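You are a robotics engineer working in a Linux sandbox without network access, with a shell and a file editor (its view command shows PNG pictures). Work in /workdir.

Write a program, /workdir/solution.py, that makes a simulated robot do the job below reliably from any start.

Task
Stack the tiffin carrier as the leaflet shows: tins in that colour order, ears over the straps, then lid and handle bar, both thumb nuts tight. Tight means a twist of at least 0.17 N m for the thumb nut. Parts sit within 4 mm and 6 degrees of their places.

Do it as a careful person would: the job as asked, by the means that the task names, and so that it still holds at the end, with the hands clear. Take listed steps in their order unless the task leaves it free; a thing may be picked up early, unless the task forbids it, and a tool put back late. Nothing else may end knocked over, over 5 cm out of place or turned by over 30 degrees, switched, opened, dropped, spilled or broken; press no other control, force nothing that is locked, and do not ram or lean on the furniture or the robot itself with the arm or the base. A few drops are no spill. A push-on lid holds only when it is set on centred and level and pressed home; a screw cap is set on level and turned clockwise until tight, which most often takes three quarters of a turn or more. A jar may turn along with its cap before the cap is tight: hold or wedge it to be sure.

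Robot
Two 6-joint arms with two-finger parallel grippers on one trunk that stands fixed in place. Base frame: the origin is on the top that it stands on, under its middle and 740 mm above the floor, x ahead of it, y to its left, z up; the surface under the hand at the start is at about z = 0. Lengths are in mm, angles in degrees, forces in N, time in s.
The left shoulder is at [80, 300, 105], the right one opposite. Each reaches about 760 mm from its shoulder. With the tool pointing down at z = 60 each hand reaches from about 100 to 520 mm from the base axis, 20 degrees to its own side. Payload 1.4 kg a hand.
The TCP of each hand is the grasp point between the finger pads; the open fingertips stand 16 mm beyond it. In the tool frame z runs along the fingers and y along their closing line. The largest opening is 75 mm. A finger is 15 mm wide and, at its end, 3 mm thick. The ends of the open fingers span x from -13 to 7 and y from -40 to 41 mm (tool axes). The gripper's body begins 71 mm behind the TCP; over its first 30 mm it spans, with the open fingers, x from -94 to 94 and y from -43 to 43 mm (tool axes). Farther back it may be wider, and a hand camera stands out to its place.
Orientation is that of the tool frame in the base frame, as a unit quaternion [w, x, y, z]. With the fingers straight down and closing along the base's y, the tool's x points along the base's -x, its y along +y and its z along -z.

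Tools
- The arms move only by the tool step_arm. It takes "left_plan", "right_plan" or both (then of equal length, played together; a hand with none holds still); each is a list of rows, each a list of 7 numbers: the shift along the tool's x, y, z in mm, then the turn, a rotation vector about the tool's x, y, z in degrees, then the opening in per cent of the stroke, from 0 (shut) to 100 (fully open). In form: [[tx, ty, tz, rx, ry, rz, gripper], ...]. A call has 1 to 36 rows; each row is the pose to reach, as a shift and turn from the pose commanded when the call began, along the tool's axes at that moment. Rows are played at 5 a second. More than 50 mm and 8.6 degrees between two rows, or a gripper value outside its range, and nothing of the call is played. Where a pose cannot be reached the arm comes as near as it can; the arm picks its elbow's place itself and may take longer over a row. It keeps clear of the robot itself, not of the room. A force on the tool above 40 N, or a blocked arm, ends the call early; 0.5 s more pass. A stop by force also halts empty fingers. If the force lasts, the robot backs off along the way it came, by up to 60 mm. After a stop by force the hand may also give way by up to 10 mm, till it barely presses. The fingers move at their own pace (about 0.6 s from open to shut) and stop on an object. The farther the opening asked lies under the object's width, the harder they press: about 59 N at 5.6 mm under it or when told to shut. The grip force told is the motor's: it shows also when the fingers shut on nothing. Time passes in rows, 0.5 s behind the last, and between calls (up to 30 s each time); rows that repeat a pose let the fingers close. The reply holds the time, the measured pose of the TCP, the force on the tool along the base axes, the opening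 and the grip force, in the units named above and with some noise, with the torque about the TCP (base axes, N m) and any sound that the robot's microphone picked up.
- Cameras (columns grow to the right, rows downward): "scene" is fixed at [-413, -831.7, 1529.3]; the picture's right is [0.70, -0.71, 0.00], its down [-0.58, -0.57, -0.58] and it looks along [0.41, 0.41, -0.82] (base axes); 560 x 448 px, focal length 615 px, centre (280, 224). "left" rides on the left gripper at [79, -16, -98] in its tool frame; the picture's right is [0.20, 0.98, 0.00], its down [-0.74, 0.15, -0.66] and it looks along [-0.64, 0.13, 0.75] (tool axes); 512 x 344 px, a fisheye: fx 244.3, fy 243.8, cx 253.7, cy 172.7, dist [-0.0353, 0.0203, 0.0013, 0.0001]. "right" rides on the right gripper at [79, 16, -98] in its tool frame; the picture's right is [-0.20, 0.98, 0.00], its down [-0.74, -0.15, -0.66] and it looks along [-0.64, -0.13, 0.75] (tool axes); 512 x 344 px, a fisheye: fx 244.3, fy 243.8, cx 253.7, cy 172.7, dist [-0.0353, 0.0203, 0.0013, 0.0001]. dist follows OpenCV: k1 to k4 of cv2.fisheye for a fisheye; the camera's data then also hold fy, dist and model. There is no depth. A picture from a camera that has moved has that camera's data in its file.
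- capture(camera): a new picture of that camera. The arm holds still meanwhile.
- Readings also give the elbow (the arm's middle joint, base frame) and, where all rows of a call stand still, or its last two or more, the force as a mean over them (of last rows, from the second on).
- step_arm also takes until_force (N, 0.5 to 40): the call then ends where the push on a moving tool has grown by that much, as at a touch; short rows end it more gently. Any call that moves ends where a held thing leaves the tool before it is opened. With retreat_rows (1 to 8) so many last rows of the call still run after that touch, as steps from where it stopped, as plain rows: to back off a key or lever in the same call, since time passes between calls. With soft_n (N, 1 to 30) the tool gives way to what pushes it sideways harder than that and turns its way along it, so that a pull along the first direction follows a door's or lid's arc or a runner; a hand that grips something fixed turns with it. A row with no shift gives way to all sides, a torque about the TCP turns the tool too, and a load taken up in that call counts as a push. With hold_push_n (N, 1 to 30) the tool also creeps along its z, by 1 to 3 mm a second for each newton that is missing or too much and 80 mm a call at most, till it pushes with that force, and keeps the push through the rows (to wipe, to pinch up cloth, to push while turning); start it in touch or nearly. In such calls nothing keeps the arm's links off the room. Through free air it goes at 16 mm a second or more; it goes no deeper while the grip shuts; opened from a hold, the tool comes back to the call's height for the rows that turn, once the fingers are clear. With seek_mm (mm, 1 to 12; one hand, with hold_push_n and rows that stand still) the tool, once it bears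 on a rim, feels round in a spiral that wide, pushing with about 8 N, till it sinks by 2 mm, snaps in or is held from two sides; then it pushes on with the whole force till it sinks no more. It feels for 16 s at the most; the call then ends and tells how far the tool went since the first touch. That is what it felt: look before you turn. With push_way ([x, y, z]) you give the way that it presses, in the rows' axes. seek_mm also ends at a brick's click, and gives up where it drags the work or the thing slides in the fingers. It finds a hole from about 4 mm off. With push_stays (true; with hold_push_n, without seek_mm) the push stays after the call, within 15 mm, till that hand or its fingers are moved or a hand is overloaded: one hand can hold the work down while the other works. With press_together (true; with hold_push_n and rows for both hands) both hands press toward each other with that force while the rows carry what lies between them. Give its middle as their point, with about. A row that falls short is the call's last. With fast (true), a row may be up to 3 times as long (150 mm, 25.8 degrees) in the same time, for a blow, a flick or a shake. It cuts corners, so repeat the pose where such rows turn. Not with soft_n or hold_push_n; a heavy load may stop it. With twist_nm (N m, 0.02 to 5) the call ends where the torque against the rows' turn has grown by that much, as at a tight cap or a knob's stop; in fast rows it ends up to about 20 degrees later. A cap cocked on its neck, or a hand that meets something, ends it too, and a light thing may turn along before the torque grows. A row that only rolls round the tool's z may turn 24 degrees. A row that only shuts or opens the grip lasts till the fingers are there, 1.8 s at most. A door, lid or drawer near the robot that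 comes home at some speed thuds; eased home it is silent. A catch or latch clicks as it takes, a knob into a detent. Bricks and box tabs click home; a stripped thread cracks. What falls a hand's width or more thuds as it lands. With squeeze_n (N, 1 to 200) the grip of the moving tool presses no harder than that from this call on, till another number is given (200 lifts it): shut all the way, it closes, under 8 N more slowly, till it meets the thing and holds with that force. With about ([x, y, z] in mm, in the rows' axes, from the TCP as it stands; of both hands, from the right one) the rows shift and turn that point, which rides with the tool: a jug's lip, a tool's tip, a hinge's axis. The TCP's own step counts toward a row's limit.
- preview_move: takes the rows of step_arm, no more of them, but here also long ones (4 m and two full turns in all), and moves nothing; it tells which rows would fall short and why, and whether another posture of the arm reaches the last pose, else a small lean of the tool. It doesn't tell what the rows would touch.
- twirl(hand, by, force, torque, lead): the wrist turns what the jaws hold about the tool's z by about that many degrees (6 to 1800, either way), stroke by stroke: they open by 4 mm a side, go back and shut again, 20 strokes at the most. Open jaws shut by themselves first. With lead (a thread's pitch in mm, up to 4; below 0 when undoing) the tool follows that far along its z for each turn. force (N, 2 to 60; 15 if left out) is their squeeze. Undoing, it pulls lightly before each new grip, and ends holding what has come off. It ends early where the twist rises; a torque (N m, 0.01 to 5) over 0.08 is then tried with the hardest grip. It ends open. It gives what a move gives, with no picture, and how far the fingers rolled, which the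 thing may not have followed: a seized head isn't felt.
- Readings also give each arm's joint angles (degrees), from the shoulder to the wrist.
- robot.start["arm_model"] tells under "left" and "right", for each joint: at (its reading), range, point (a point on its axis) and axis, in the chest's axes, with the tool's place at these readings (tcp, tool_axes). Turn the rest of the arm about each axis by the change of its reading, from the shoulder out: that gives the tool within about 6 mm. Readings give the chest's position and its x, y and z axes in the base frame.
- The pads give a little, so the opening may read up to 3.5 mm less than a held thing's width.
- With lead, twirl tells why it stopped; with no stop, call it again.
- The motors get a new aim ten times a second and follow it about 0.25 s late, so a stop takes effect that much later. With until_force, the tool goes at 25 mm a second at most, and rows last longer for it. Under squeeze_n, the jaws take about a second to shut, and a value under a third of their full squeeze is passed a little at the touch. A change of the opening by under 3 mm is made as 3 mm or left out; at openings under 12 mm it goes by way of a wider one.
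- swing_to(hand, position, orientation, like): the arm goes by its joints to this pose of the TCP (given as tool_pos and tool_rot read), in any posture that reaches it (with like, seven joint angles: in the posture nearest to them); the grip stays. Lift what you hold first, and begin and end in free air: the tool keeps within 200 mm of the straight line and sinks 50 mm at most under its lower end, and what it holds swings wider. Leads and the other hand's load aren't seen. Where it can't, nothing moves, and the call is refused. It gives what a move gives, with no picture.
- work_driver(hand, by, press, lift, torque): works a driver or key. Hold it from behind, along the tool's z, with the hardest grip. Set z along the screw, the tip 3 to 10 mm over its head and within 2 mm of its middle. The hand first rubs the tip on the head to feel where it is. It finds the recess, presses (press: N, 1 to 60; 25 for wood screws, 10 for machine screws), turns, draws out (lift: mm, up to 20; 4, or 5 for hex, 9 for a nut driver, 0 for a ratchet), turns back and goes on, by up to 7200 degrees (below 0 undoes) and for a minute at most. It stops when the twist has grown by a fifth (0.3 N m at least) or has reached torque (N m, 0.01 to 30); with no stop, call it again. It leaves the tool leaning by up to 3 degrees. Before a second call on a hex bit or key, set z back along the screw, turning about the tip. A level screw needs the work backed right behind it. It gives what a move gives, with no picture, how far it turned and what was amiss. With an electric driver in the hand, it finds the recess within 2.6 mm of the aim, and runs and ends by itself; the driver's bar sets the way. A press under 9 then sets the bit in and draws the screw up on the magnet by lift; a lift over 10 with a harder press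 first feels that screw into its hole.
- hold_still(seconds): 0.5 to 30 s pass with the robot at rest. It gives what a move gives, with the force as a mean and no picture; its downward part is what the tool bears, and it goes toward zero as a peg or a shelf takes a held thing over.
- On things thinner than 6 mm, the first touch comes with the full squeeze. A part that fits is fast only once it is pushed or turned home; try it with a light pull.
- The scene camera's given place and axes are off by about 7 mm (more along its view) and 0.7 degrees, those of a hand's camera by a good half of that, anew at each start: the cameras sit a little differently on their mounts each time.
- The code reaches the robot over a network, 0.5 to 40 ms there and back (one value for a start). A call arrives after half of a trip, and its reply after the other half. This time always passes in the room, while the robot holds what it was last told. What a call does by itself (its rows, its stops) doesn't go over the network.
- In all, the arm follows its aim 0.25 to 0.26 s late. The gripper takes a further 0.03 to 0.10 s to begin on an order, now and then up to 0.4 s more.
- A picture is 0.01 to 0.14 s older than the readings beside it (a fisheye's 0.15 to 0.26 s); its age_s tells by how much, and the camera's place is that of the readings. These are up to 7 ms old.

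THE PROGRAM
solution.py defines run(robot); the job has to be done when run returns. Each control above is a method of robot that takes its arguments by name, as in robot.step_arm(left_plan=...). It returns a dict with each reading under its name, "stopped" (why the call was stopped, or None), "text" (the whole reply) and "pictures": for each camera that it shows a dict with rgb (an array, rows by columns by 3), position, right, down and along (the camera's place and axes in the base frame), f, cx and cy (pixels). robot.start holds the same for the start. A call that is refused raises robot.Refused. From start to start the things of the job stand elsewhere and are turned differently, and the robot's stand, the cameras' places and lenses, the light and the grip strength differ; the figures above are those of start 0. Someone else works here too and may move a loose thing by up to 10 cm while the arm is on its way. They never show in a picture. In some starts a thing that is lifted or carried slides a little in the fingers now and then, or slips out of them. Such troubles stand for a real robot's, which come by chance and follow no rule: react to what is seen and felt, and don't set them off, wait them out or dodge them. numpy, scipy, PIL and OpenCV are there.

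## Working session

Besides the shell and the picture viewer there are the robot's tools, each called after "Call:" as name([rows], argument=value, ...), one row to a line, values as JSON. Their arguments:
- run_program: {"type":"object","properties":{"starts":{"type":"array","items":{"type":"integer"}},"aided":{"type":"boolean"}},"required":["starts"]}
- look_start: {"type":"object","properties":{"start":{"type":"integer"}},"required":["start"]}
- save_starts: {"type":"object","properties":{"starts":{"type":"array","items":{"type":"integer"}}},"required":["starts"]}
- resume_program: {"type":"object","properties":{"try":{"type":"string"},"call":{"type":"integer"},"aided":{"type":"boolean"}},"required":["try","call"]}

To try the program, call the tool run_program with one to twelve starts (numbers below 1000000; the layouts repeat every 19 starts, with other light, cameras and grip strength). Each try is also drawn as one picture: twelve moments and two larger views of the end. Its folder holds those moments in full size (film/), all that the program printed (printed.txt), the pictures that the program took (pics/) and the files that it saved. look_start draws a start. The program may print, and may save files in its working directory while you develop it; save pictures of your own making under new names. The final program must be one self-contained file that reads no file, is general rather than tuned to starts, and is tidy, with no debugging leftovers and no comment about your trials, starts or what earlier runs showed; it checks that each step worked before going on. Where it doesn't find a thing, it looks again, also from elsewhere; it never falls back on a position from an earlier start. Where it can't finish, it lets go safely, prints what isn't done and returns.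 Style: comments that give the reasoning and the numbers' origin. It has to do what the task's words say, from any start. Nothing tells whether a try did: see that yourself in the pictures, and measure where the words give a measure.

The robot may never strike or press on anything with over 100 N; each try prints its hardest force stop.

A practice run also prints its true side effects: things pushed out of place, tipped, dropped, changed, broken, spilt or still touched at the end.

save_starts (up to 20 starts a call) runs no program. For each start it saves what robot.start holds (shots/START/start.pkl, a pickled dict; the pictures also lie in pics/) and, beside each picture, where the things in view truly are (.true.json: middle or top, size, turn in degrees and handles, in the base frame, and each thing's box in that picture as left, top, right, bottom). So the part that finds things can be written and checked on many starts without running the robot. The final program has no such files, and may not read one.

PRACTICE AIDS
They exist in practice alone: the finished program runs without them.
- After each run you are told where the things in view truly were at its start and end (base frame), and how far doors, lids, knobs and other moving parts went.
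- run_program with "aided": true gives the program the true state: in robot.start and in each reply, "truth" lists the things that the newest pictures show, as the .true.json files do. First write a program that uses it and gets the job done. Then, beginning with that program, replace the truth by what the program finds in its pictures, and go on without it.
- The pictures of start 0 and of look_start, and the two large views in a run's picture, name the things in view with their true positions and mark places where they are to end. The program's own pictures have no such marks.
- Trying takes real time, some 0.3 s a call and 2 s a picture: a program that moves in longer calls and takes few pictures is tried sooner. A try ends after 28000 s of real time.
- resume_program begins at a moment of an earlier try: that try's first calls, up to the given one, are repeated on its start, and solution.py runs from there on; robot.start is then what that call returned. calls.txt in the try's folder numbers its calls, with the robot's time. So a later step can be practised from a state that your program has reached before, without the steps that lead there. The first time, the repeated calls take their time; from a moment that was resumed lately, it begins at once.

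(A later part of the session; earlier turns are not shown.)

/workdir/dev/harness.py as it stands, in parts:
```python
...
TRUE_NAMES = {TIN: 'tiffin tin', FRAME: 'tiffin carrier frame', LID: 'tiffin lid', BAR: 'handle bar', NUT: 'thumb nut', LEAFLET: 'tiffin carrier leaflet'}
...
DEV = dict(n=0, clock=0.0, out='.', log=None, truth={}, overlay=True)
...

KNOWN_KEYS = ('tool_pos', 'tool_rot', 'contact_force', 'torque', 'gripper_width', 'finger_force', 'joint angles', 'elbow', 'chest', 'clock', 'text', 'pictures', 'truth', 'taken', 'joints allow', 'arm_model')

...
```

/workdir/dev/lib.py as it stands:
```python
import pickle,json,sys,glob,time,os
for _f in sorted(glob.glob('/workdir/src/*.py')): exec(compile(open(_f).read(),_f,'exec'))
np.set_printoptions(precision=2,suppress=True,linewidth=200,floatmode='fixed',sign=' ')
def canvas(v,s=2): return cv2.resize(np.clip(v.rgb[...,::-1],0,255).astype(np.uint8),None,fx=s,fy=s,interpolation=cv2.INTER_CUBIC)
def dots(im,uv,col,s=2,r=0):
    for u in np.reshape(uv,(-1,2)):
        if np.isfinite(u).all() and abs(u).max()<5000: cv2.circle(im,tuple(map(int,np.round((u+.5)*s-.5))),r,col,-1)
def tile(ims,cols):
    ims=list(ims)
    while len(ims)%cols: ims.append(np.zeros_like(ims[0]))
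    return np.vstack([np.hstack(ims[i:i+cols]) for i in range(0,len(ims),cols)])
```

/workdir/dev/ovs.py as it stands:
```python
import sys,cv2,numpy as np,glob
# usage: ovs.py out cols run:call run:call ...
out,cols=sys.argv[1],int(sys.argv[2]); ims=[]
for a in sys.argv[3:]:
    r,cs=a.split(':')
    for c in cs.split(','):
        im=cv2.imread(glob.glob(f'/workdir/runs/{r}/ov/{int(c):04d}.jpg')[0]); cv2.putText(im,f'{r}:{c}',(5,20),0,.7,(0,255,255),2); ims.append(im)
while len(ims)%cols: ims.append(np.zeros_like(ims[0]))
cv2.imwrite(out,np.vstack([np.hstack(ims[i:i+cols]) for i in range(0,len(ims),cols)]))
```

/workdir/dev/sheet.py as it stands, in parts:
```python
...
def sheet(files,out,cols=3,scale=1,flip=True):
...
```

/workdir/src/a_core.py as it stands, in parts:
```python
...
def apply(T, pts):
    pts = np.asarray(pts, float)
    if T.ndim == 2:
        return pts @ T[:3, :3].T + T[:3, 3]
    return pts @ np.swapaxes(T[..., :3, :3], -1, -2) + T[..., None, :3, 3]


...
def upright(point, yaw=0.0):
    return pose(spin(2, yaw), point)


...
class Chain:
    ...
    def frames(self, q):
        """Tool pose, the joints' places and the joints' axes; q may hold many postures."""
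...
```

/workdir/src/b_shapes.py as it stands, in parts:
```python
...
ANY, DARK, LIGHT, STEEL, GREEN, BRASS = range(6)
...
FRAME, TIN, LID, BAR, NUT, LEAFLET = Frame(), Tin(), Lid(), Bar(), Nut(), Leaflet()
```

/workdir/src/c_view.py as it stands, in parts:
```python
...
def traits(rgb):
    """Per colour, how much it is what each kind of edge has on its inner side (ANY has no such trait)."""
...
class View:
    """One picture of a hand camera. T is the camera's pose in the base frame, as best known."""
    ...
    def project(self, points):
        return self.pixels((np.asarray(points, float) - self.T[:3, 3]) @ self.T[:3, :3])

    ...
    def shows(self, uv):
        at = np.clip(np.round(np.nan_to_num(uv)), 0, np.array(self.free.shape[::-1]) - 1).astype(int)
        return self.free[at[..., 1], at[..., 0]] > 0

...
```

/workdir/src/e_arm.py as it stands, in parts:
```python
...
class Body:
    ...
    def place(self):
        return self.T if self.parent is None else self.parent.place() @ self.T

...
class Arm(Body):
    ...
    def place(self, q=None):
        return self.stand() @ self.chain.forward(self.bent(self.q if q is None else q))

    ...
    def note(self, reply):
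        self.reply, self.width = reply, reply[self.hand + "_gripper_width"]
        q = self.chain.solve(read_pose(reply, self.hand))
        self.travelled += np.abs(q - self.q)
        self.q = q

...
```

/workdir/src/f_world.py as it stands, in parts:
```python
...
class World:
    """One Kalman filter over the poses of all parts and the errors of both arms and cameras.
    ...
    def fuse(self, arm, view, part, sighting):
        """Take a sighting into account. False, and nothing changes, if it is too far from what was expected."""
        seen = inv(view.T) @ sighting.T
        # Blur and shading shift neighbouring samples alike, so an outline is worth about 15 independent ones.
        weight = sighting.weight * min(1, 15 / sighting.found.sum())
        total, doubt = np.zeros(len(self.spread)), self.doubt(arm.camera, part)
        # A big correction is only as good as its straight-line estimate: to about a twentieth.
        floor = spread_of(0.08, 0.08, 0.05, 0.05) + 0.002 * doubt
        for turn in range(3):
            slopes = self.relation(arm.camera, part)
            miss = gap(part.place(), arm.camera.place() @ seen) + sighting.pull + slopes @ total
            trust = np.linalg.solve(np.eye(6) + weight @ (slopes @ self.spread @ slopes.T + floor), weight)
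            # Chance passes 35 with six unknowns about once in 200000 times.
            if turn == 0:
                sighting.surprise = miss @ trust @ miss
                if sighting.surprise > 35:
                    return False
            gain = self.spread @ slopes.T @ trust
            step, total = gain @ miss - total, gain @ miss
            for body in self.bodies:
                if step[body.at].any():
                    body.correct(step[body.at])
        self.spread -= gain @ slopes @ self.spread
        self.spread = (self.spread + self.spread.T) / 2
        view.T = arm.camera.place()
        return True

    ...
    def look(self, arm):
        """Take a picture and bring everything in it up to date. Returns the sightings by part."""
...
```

```bash
cd /workdir && sed -i "s/'arm_model')/'arm_model', 'mean force')/" dev/harness.py && cat > dev/rp.py <<'E'
# replay helpers: exec after lib.py
exec(open('/workdir/dev/harness.py').read())
def load(run):
    out=[]
    with open(glob.glob(f'/workdir/runs/{run}/calls.pkl')[0],'rb') as f:
        while True:
            try: n,k,r=pickle.load(f)
            except Exception: break
            for p in r.get('pictures',{}).values(): p['rgb']=cv2.imdecode(p['rgb'],1)
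            out.append((n,k,r))
    return out
class Replayer:
    class Refused(Exception): pass
    def __init__(s,calls): s.calls,s.start,s.i=calls,calls[0][2],0
    def hold_still(s,**k): return s.calls[s.i-1][2]
    def capture(s,**k): return s.calls[s.i][2]
def truth_of(r,shape):
    out=[]
    for t in r.get('truth') or []:
        if t['name']==TRUE_NAMES[shape]: out.append((upright([*t['centre'][:2],t['foot_top_z'][0]],t['yaw']),t))
    return out
def relook(run,upto=10**9,out=None,overlay=False,each=None):
    calls=load(run); rb=Replayer(calls); W=World(rb)
    DEV.update(out=out or f'/tmp/rp/{run}',log=None,overlay=overlay); os.makedirs(DEV['out'],exist_ok=True)
    for i,(n,k,r) in enumerate(calls[:upto+1]):
        rb.i=DEV['n']=i
        if 'left_tool_pos' in r:
            for a in W.arms: a.note(r)
        if n=='capture':
            a=next(a for a in W.arms if a.hand==k['camera']); seen=W.look(a)
            if each: each(W,a,seen,i,r)
    return W,calls
E
cat > /tmp/s.py <<'E'
exec(open('/workdir/dev/lib.py').read()); exec(open('/workdir/dev/rp.py').read())
ims=[]
def each(W,a,seen,i,r):
    if i in (8,11,32):
        s=seen[W.frame]; v=W.view
        uv=v.project(apply(W.frame.place(),s.rows[:,:3])); im=canvas(v,6); dots(im,uv[s.found],(255,255,0),6,1); dots(im,uv[~s.found],(0,0,255),6,1)
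        c=(uv.max(0)+uv.min(0))/2*6; 
        ims.append(cv2.getRectSubPix(im,(1900 if i==32 else 950,950 if i<32 else 700),tuple(map(float,c)))[::-1,::-1])
W,calls=relook('012_start7',32,each=each)
cv2.imwrite('/tmp/a.jpg',np.vstack([np.hstack(ims[:2]),ims[2]]))
p=calls[8][2]['pictures']['right']; print({k:v for k,v in p.items() if k!='rgb'})
E
export OMP_NUM_THREADS=1 OPENBLAS_NUM_THREADS=1; python3 /tmp/s.py
```

```text
{'position': array([ 139.80, -307.80,  281.00]), 'right': array([-0.46,  0.87, -0.20]), 'down': array([ 0.23,  0.33,  0.91]), 'along': array([ 0.86,  0.37, -0.35]), 'f': 244.3, 'cx': 253.7, 'cy': 172.7, 'fy': 243.8, 'dist': array([-0.04,  0.02,  0.00,  0.00]), 'model': 'fisheye', 'age_s': 0.213}
```

View /tmp/a.jpg

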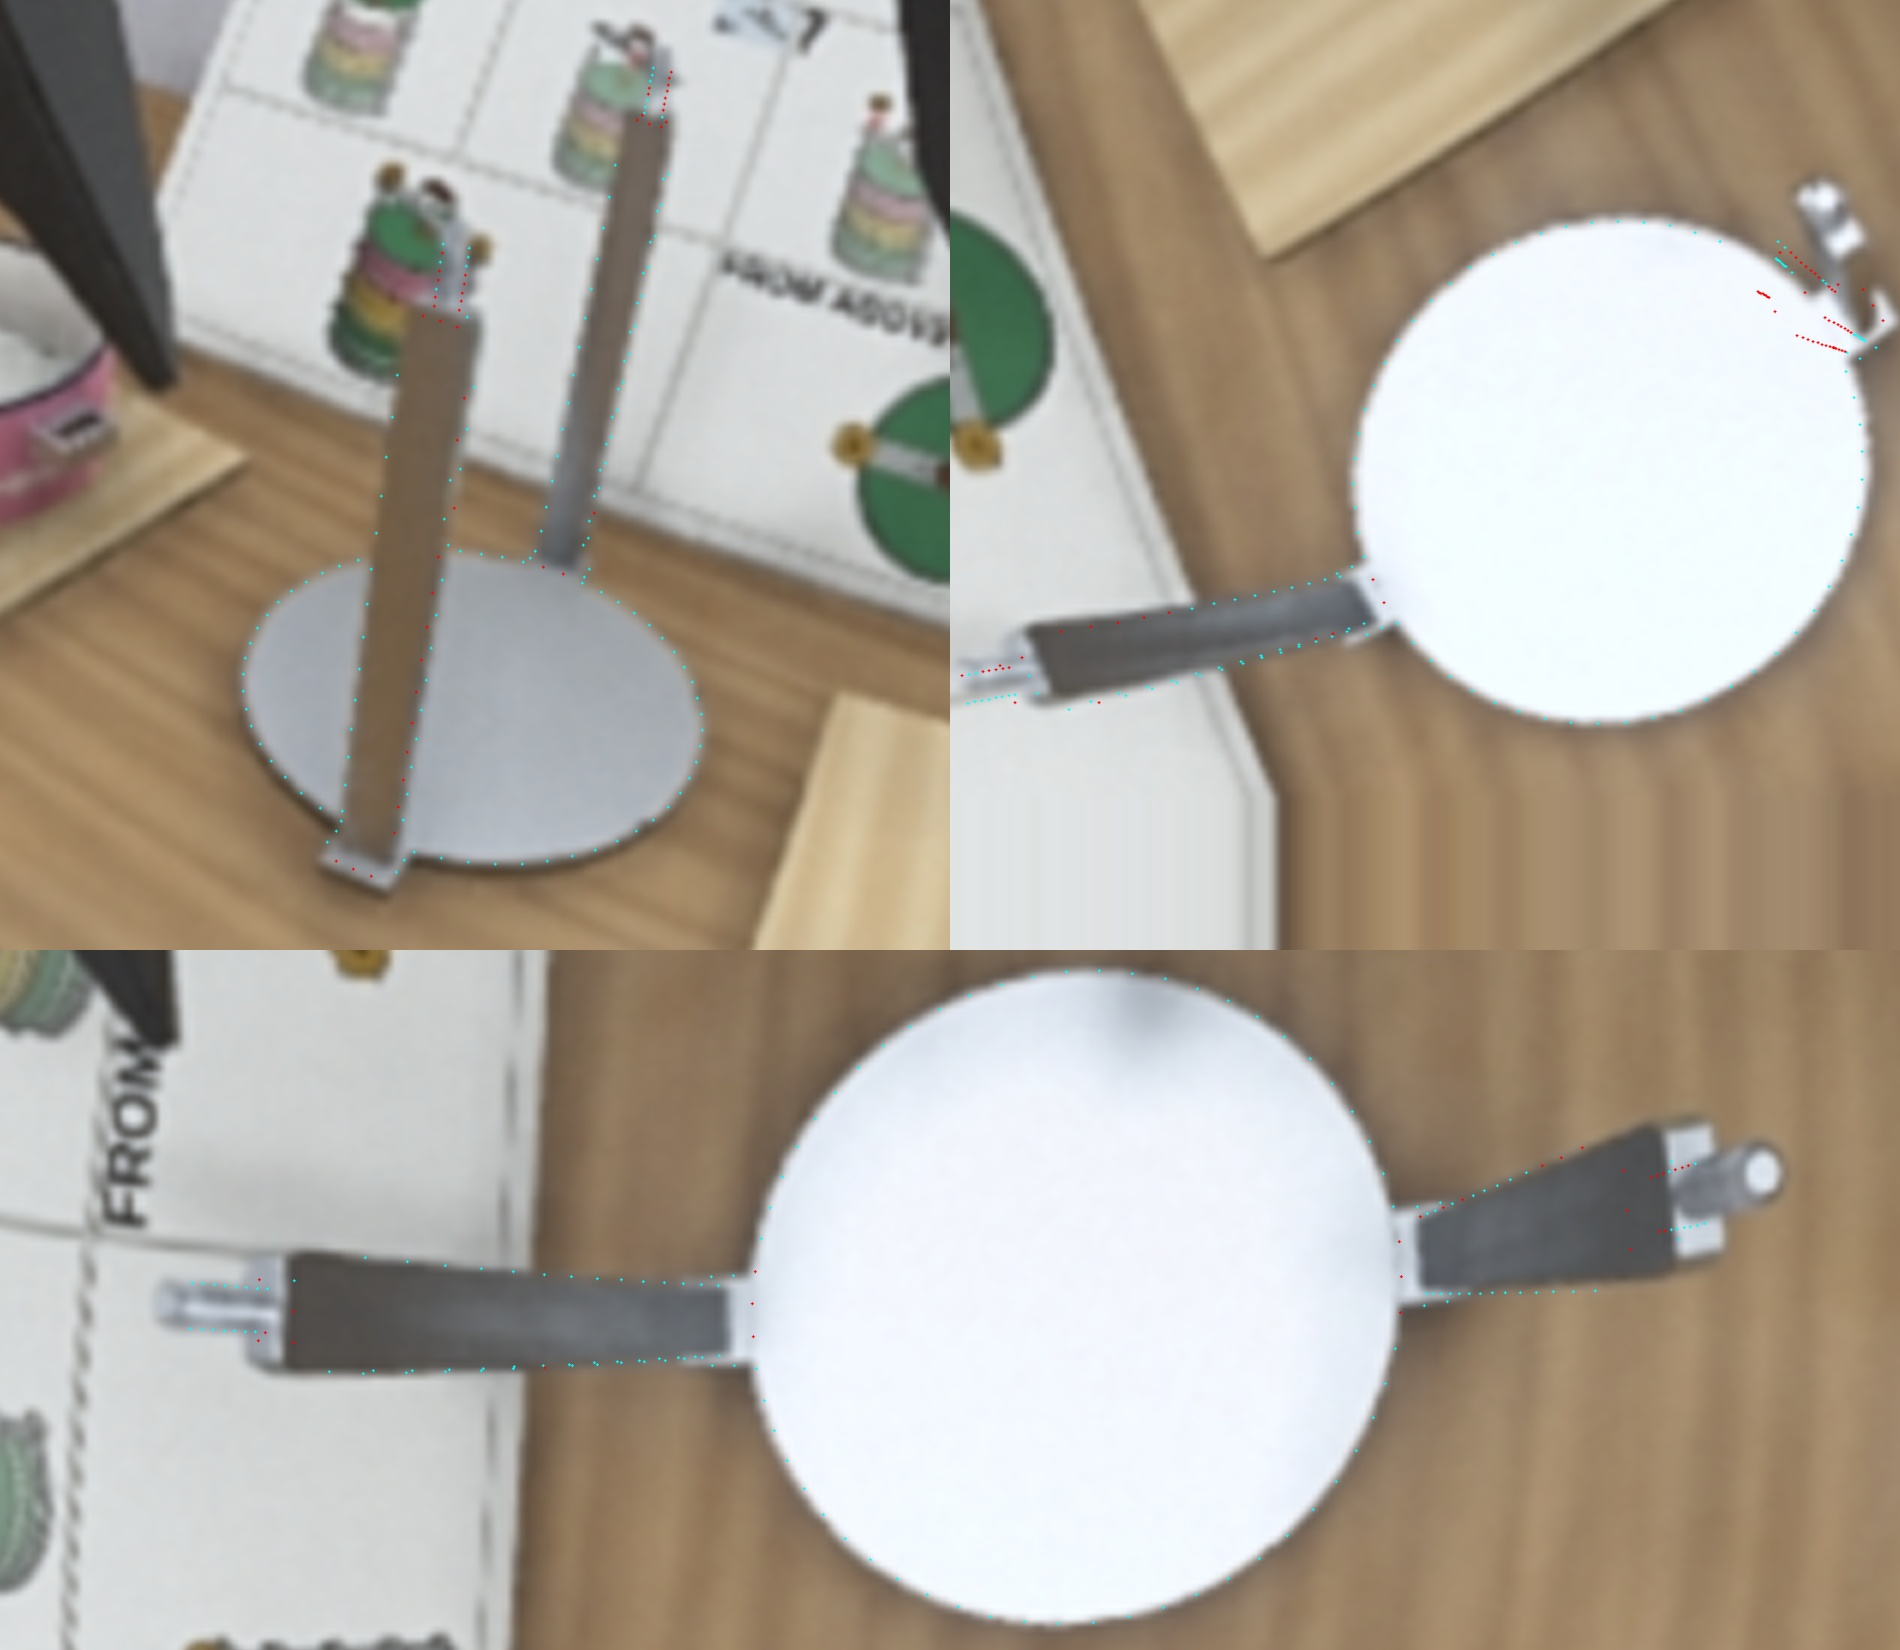

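```bash
cd /workdir && cat > /tmp/s.py <<'E'
exec(open('/workdir/dev/lib.py').read()); exec(open('/workdir/dev/rp.py').read())
calls=load('012_start1'); W=World(Replayer(calls)); L=W.arms[1]
print(L.chain.range, L.chain.links)
for i in (34,37,38,40):
    r=calls[i][2]; L.note(r); print(i,L.q,r['left_joint angles'],r['left_elbow'],r['left_tool_pos']); print(L.chain.frames(L.q)[1].round(0).tolist())
print(calls[37][2]['text'][:900])
E
export OMP_NUM_THREADS=1 OPENBLAS_NUM_THREADS=1; python3 /tmp/s.py; ls runs/012_start1/film
```

```text
[[-173.00  148.00]
 [ -88.00  118.00]
 [ -88.00   85.00]
 [-178.00   -2.00]
 [ -88.00   88.00]
 [-118.00  118.00]] [[  20.00    0.00  104.90]
 [   0.01    0.00  264.08]
 [ 244.99    0.00   60.00]
 [  -0.00    0.00  -74.07]
 [   0.00    0.00    0.00]
 [ -43.97   -0.02 -166.29]]
34 [  9.11 -11.67  24.51 -10.90 -25.46  22.45] [-9.1, -11.6, 0.0, 114.5, 79.1, 64.6, 22.5] [26.9, 295.1, 364.0] [242.4, 241.6, 152.1]
[[60.0, 300.0, 0.0], [80.0, 303.0, 105.0], [27.0, 295.0, 364.0], [276.0, 335.0, 368.0], [274.0, 334.0, 294.0], [274.0, 334.0, 294.0]]
37 [ 31.05   8.39   2.80 -12.69 -37.12  62.02] [-31.1, 8.4, 0.0, 92.8, 77.4, 52.8, 61.9] [110.0, 330.1, 366.0] [380.2, 339.6, 193.8]
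[[60.0, 300.0, 0.0], [77.0, 310.0, 105.0], [110.0, 330.0, 366.0], [326.0, 460.0, 377.0], [328.0, 461.0, 303.0], [328.0, 461.0, 303.0]]
38 [ 31.05   8.39   2.80 -12.69 -37.12  62.02] [-31.1, 8.4, 0.0, 92.7, 77.4, 52.8, 61.9] [110.0, 330.1, 366.0] [380.2, 339.6, 193.8]
[[60.0, 300.0, 0.0], [77.0, 310.0, 105.0], [110.0, 330.0, 366.0], [326.0, 460.0, 377.0], [328.0, 461.0, 303.0], [328.0, 461.0, 303.0]]
40 [ -7.52 -31.36  42.68 -28.44 -32.45  50.85] [7.5, -31.4, 0.0, 132.7, 61.5, 57.6, 50.9] [-56.9, 315.2, 330.1] [208.9, 161.4, 145.6]
[[60.0, 300.0, 0.0], [80.0, 297.0, 105.0], [-56.0, 315.0, 330.0], [193.0, 282.0, 341.0], [215.0, 280.0, 270.0], [215.0, 280.0, 270.0]]
clock: 71.9
left_tool_pos: [380.2, 339.6, 193.8]
left_tool_rot: [0.073, 0.685, -0.655, 0.31]
left_contact_force: [-3.8, -7.5, -2.1]
left_torque: [-0.08, 0.14, -0.03]
left_gripper_width: 75.0
left_finger_force: 0.0
left_joint angles: [-31.1, 8.4, 0.0, 92.8, 77.4, 52.8, 61.9]
left_elbow: [110.0, 330.1, 366.0]
right_tool_pos: [306.7, -458.0, 305.1]
right_tool_rot: [0.366, 0.293, 0.876, -0.11]
right_contact_force: [0.8, -0.1, -0.8]
right_torque: [-0.04, 0.07, -0.02]
right_gripper_width: 75.0
right_finger_force: 0.0
right_joint angles: [-32.0, -15.5, 0.0, 83.6, 67.0, 92.3, 4.0]
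right_elbow: [17.1, -273.0, 358.8]
left joints allow a turn about the tool's z of: [190.0, -50.0]
the left forearm leant on something, up to 14 N
chest position: [0.0, 0.1, 104.9]
chest axes: [[1.0, 0.0, 0.0], [0.0, 1.0, 0.0001], [0.0, -0.0001, 1.0]]
00_0s.png
01_13s.png
02_26s.png
03_31s.png
04_42s.png
05_54s.png
06_65s.png
07_77s.png
08_91s.png
09_99s.png
10_112s.png
11_120s.png
```

View /workdir/runs/012_start1/film.png

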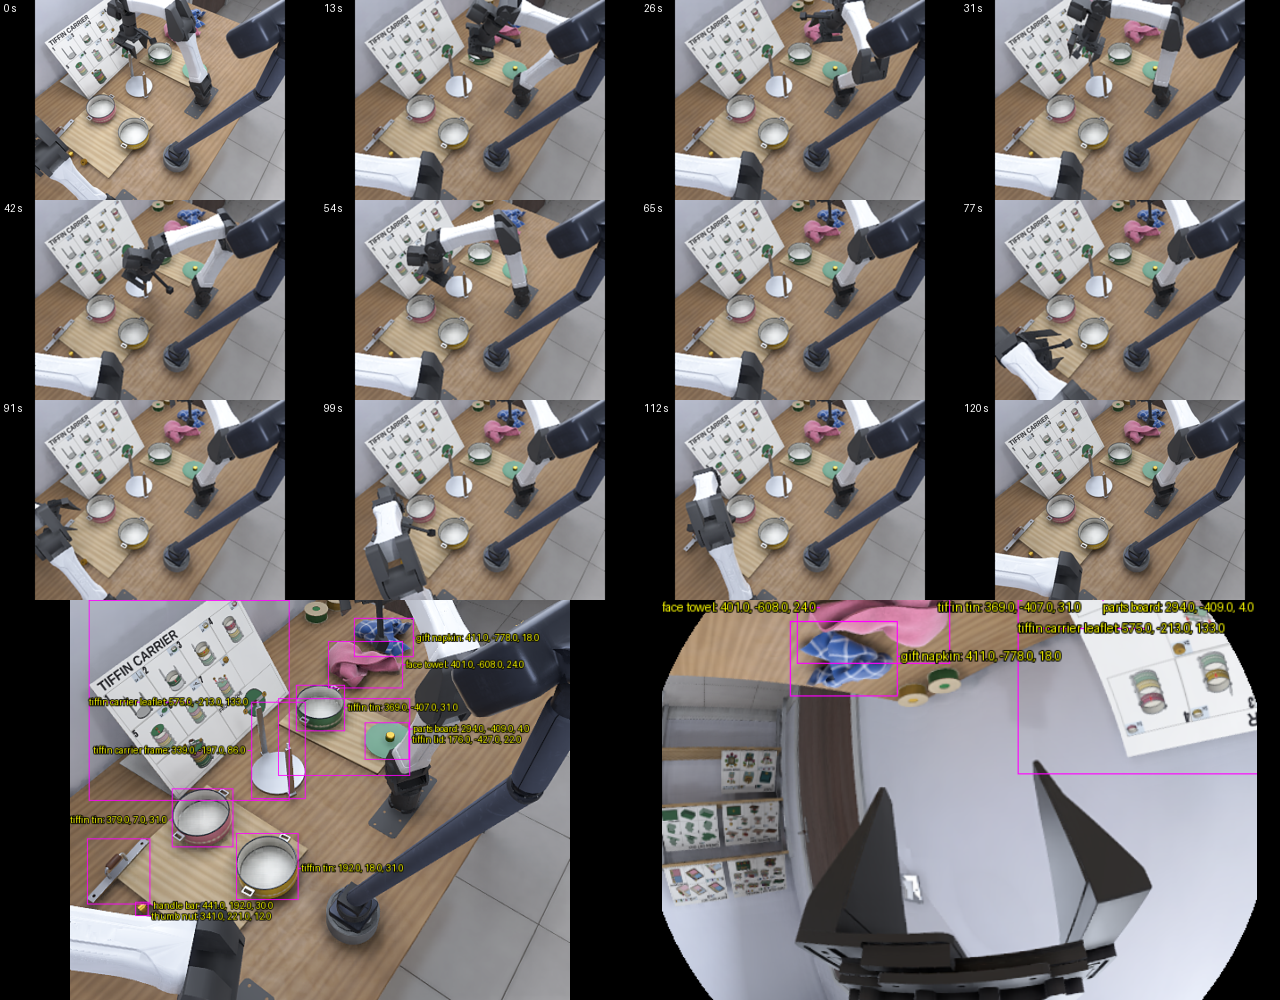

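```bash
cd /workdir && cat > /tmp/s.py <<'E'
import cv2,glob,numpy as np
ims=[cv2.imread(glob.glob(f'/workdir/shots/{n}/pics/*scene.png')[0]) for n in (0,1,2,3,5,9)]
cv2.imwrite('/tmp/a.jpg',np.vstack([np.hstack(ims[:3]),np.hstack(ims[3:])]))
E
python3 /tmp/s.py; python3 - <<'E'
import json,glob
names={}
for n in range(19):
    for f in glob.glob(f'/workdir/shots/{n}/pics/*.true.json'):
        for t in json.load(open(f))['things']: names.setdefault(t['name'],{})[n]=(t['centre'],t.get('size'))
for k,v in names.items():
    if not any(w in k for w in ('tiffin','nut','bar','board')): print(k,list(v.items())[:3])
E
```

```text
ribbon spool [(0, ([667.0, 435.0, 15.0], [72.0, 72.0, 29.0])), (1, ([617.0, 435.0, 15.0], [72.0, 72.0, 29.0])), (2, ([677.0, -595.0, 15.0], [72.0, 72.0, 29.0]))]
face towel [(0, ([451.0, -608.0, 24.0], None)), (1, ([401.0, -608.0, 24.0], None)), (2, ([451.0, -458.0, 24.0], None))]
gift napkin [(2, ([461.0, -628.0, 18.0], None)), (8, ([461.0, -628.0, 18.0], None)), (9, ([461.0, -628.0, 18.0], None))]
```

View /tmp/a.jpg

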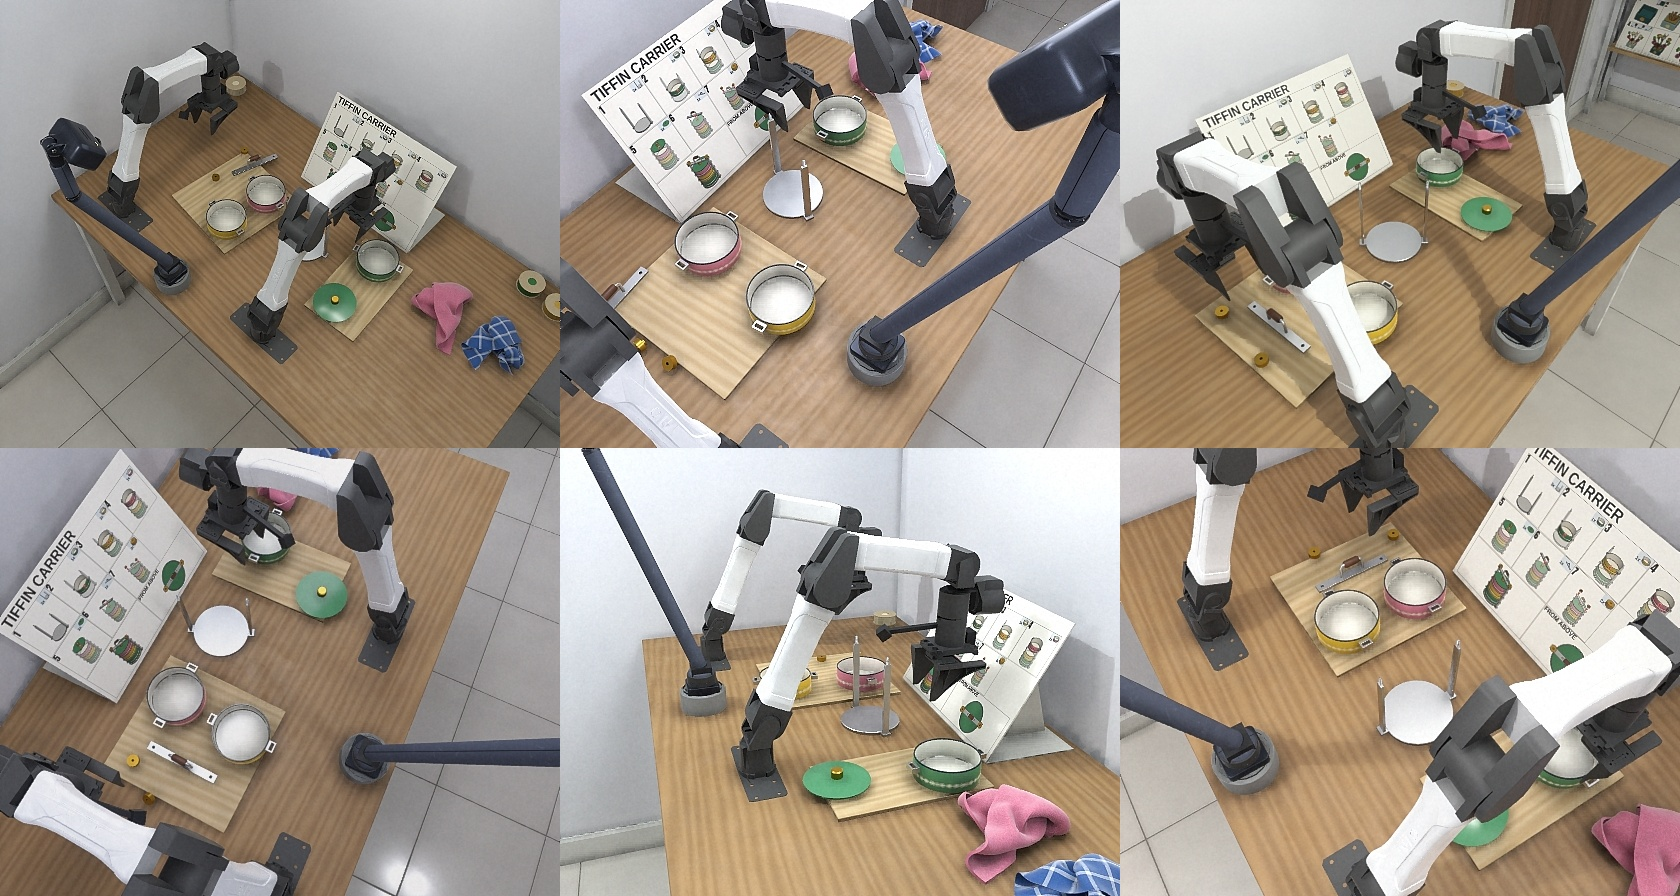

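```bash
cd /workdir
cat > /tmp/s.py <<'E'
exec(open('/workdir/dev/lib.py').read()); exec(open('/workdir/dev/rp.py').read())
rows=[]
for s,off in ((1,[-10,-3,0]),(4,[-14,0,0]),(7,[-2,-8,0]),(3,[9,5,0])):
    ims={}
    def each(W,a,seen,i,r):
        v=W.view
        for k,(T,t) in enumerate(truth_of(W.arms[0].robot.start,NUT)):
            c=np.array(t['centre'])+off; uv=v.project(c); d=np.linalg.norm(c-v.T[:3,3])
            if v.shows(uv) and t['tilt']>10:
                w=int(244*50/d); im=cv2.resize(cv2.getRectSubPix(canvas(v,1),(w,w),tuple(map(float,uv))),(220,220),interpolation=cv2.INTER_CUBIC)[::-1,::-1].copy()
                cv2.putText(im,f"{s}:{i} d{d:.0f} t{t['tilt']}",(2,14),0,.5,(255,0,0),1); ims.setdefault(k,[]).append((d,im))
    relook(f'012_start{s}',each=each)
    for k,l in ims.items():
        l=[im for d,im in sorted(l,key=lambda x:x[0])][:8]
        rows+=l+[l[0]*0]*(8-len(l))
cv2.imwrite('/tmp/a.jpg',tile(rows,8))
E
export OMP_NUM_THREADS=1 OPENBLAS_NUM_THREADS=1; python3 /tmp/s.py
```

```text
Traceback (most recent call last):
  File "/tmp/s.py", line 12, in <module>
    relook(f'012_start{s}',each=each)
    ~~~~~~^^^^^^^^^^^^^^^^^^^^^^^^^^^
  File "<string>", line 30, in relook
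  File "<string>", line 70, in dev_look
  File "/workdir/src/f_world.py", line 120, in look
    self.accept(arm, view, part, sighting, seen)
    ~~~~~~~~~~~^^^^^^^^^^^^^^^^^^^^^^^^^^^^^^^^^
  File "/workdir/src/f_world.py", line 158, in accept
    if self.fuse(arm, view, part, sighting):
       ~~~~~~~~~^^^^^^^^^^^^^^^^^^^^^^^^^^^
  File "/workdir/src/f_world.py", line 103, in fuse
    body.correct(step[body.at])
    ~~~~~~~~~~~~^^^^^^^^^^^^^^^
  File "/workdir/src/e_arm.py", line 29, in correct
    self.T = self.T @ nudge(step)
             ~~~~~~~^~~~~~~~~~~~~
ValueError: matmul: Input operand 0 does not have enough dimensions (has 0, gufunc core with signature (n?,k),(k,m?)->(n?,m?) requires 1)
```

View /tmp/a.jpg

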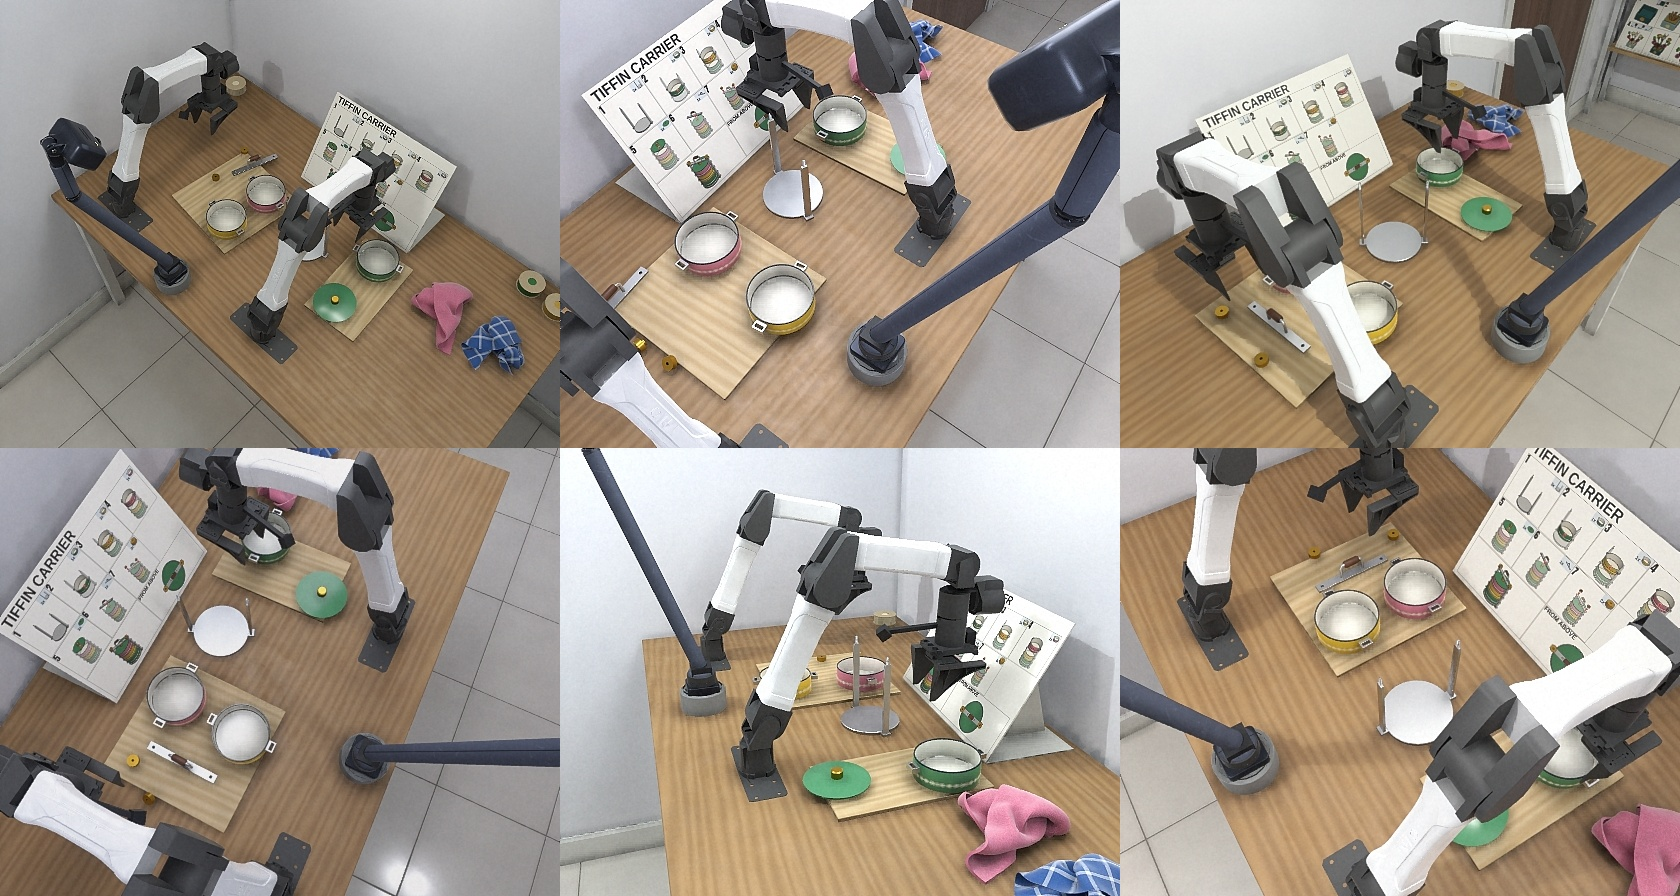

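```bash
cd /workdir && rm /tmp/a.jpg; sed -i 's/if step\[body.at\].any():/if step[body.at].any() and (body.T is not None or body in self.arms):/' src/f_world.py
export OMP_NUM_THREADS=1 OPENBLAS_NUM_THREADS=1; python3 /tmp/s.py
```

```text
(no output)
```

View /tmp/a.jpg

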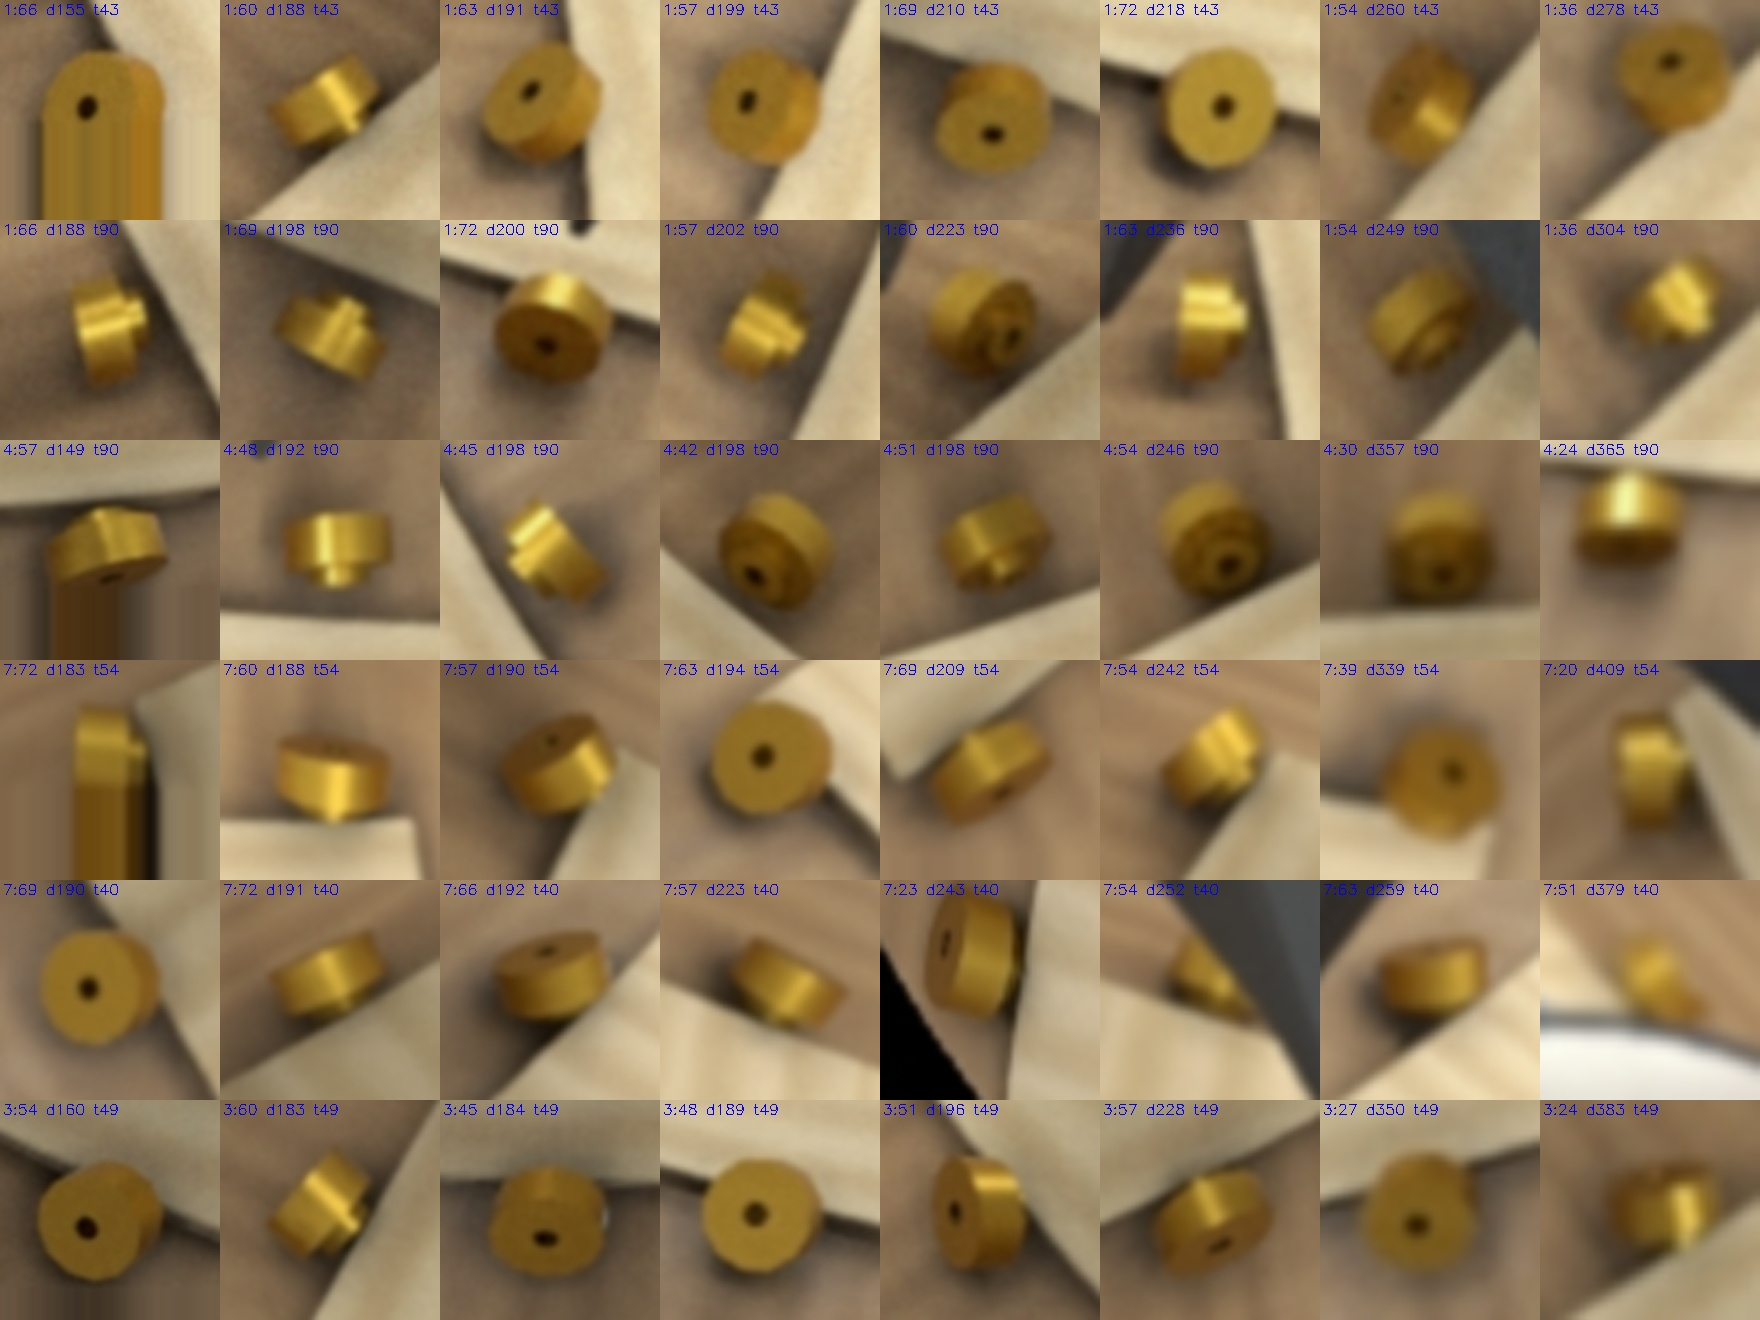

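```bash
cd /workdir && cat dev/toy.py; cat > /tmp/s.py <<'E'
exec(open('/workdir/dev/lib.py').read()); exec(open('/workdir/dev/rp.py').read())
ims=[]
for s,i in ((1,63),(4,51),(7,57),(7,66),(3,27),(1,36)):
    calls=load(f'012_start{s}'); W=World(Replayer(calls)); a=W.arms[1]
    v=View(calls[i][2]['pictures']['left'],a.gain); b=traits(v.rgb)[...,BRASS]
    ims.append(cv2.applyColorMap(np.clip(b/0.8*255,0,255).astype(np.uint8),cv2.COLORMAP_JET)[::-1,::-1]); print(a.gain)
cv2.imwrite('/tmp/a.jpg',tile(ims,3))
E
rm -f /tmp/a.jpg; export OMP_NUM_THREADS=1 OPENBLAS_NUM_THREADS=1; python3 /tmp/s.py
```

```text
exec(open('dev/lib.py').read())
st=pickle.load(open('shots/3/start.pkl','rb')); C=Chain(st,'right')
rng=np.random.default_rng(0)
for T in (pose(tool_axes(20, 25), [350, -200, 190]),pose(tool_axes(85, 35), [330, -120, 190])):
  q0=C.solve(T); J=C.jacobian(q0); Ji=np.linalg.inv(J)
  print(q0,'joint noise',np.linalg.norm(Ji[:,:3],axis=1))
  w0=np.array([.3,.45,.65,.65,.5,.45])
  A=J-np.outer(J[:,1],J[2])/J[2,1]; A=A[[0,1,3,4,5]]*np.array([1,1,.15,.15,.6])[:,None]
  for name,cost in [('all',[1,1e3,1,1,1,1]),('noj1',[1e3,1e3,1,1,1,1]),('wrist',[1e3,1e3,1e3,1,1,1]),('soft',[30,1e3,10,1,1,1])]:
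   for k,soft in [(1,.25),(.8,.1),(.8,.25),(.6,.1),(1,.5),(.4,.1)]:
    N=[]
    for t in range(300):
        w=w0*np.exp(rng.normal(0,.15,6)); b=rng.normal(0,.12,6); q=Ji[:,:3]@rng.normal(0,1.3,3)+rng.normal(0,.1,6); stuck=np.zeros(6)
        for n in range(60):
            e=A@q
            if np.linalg.norm(e)<.35: break
            dq=-np.linalg.solve(A.T@A+np.diag(cost)*.1,A.T@e)
            s=np.clip(dq/soft,-1,1)
            c=q+dq+(k*w0+stuck)*s+b+Ji[:,:3]@rng.normal(0,.95,3)
            qn=np.clip(q,c-w,c+w); stuck=np.where(abs(qn-q)<.03,np.minimum(stuck+.06*abs(s),.4),0); q=qn
        N.append(n)
    print(name,k,soft,'%.1f %d'%(np.mean(N),np.percentile(N,90)),end=' | ')
   print()
[ 0.99  1.03  0.98]
[ 0.95  1.00  1.06]
[ 0.99  1.00  1.01]
[ 0.99  1.00  1.01]
[ 0.99  1.01  1.00]
[ 0.99  1.03  0.98]
```

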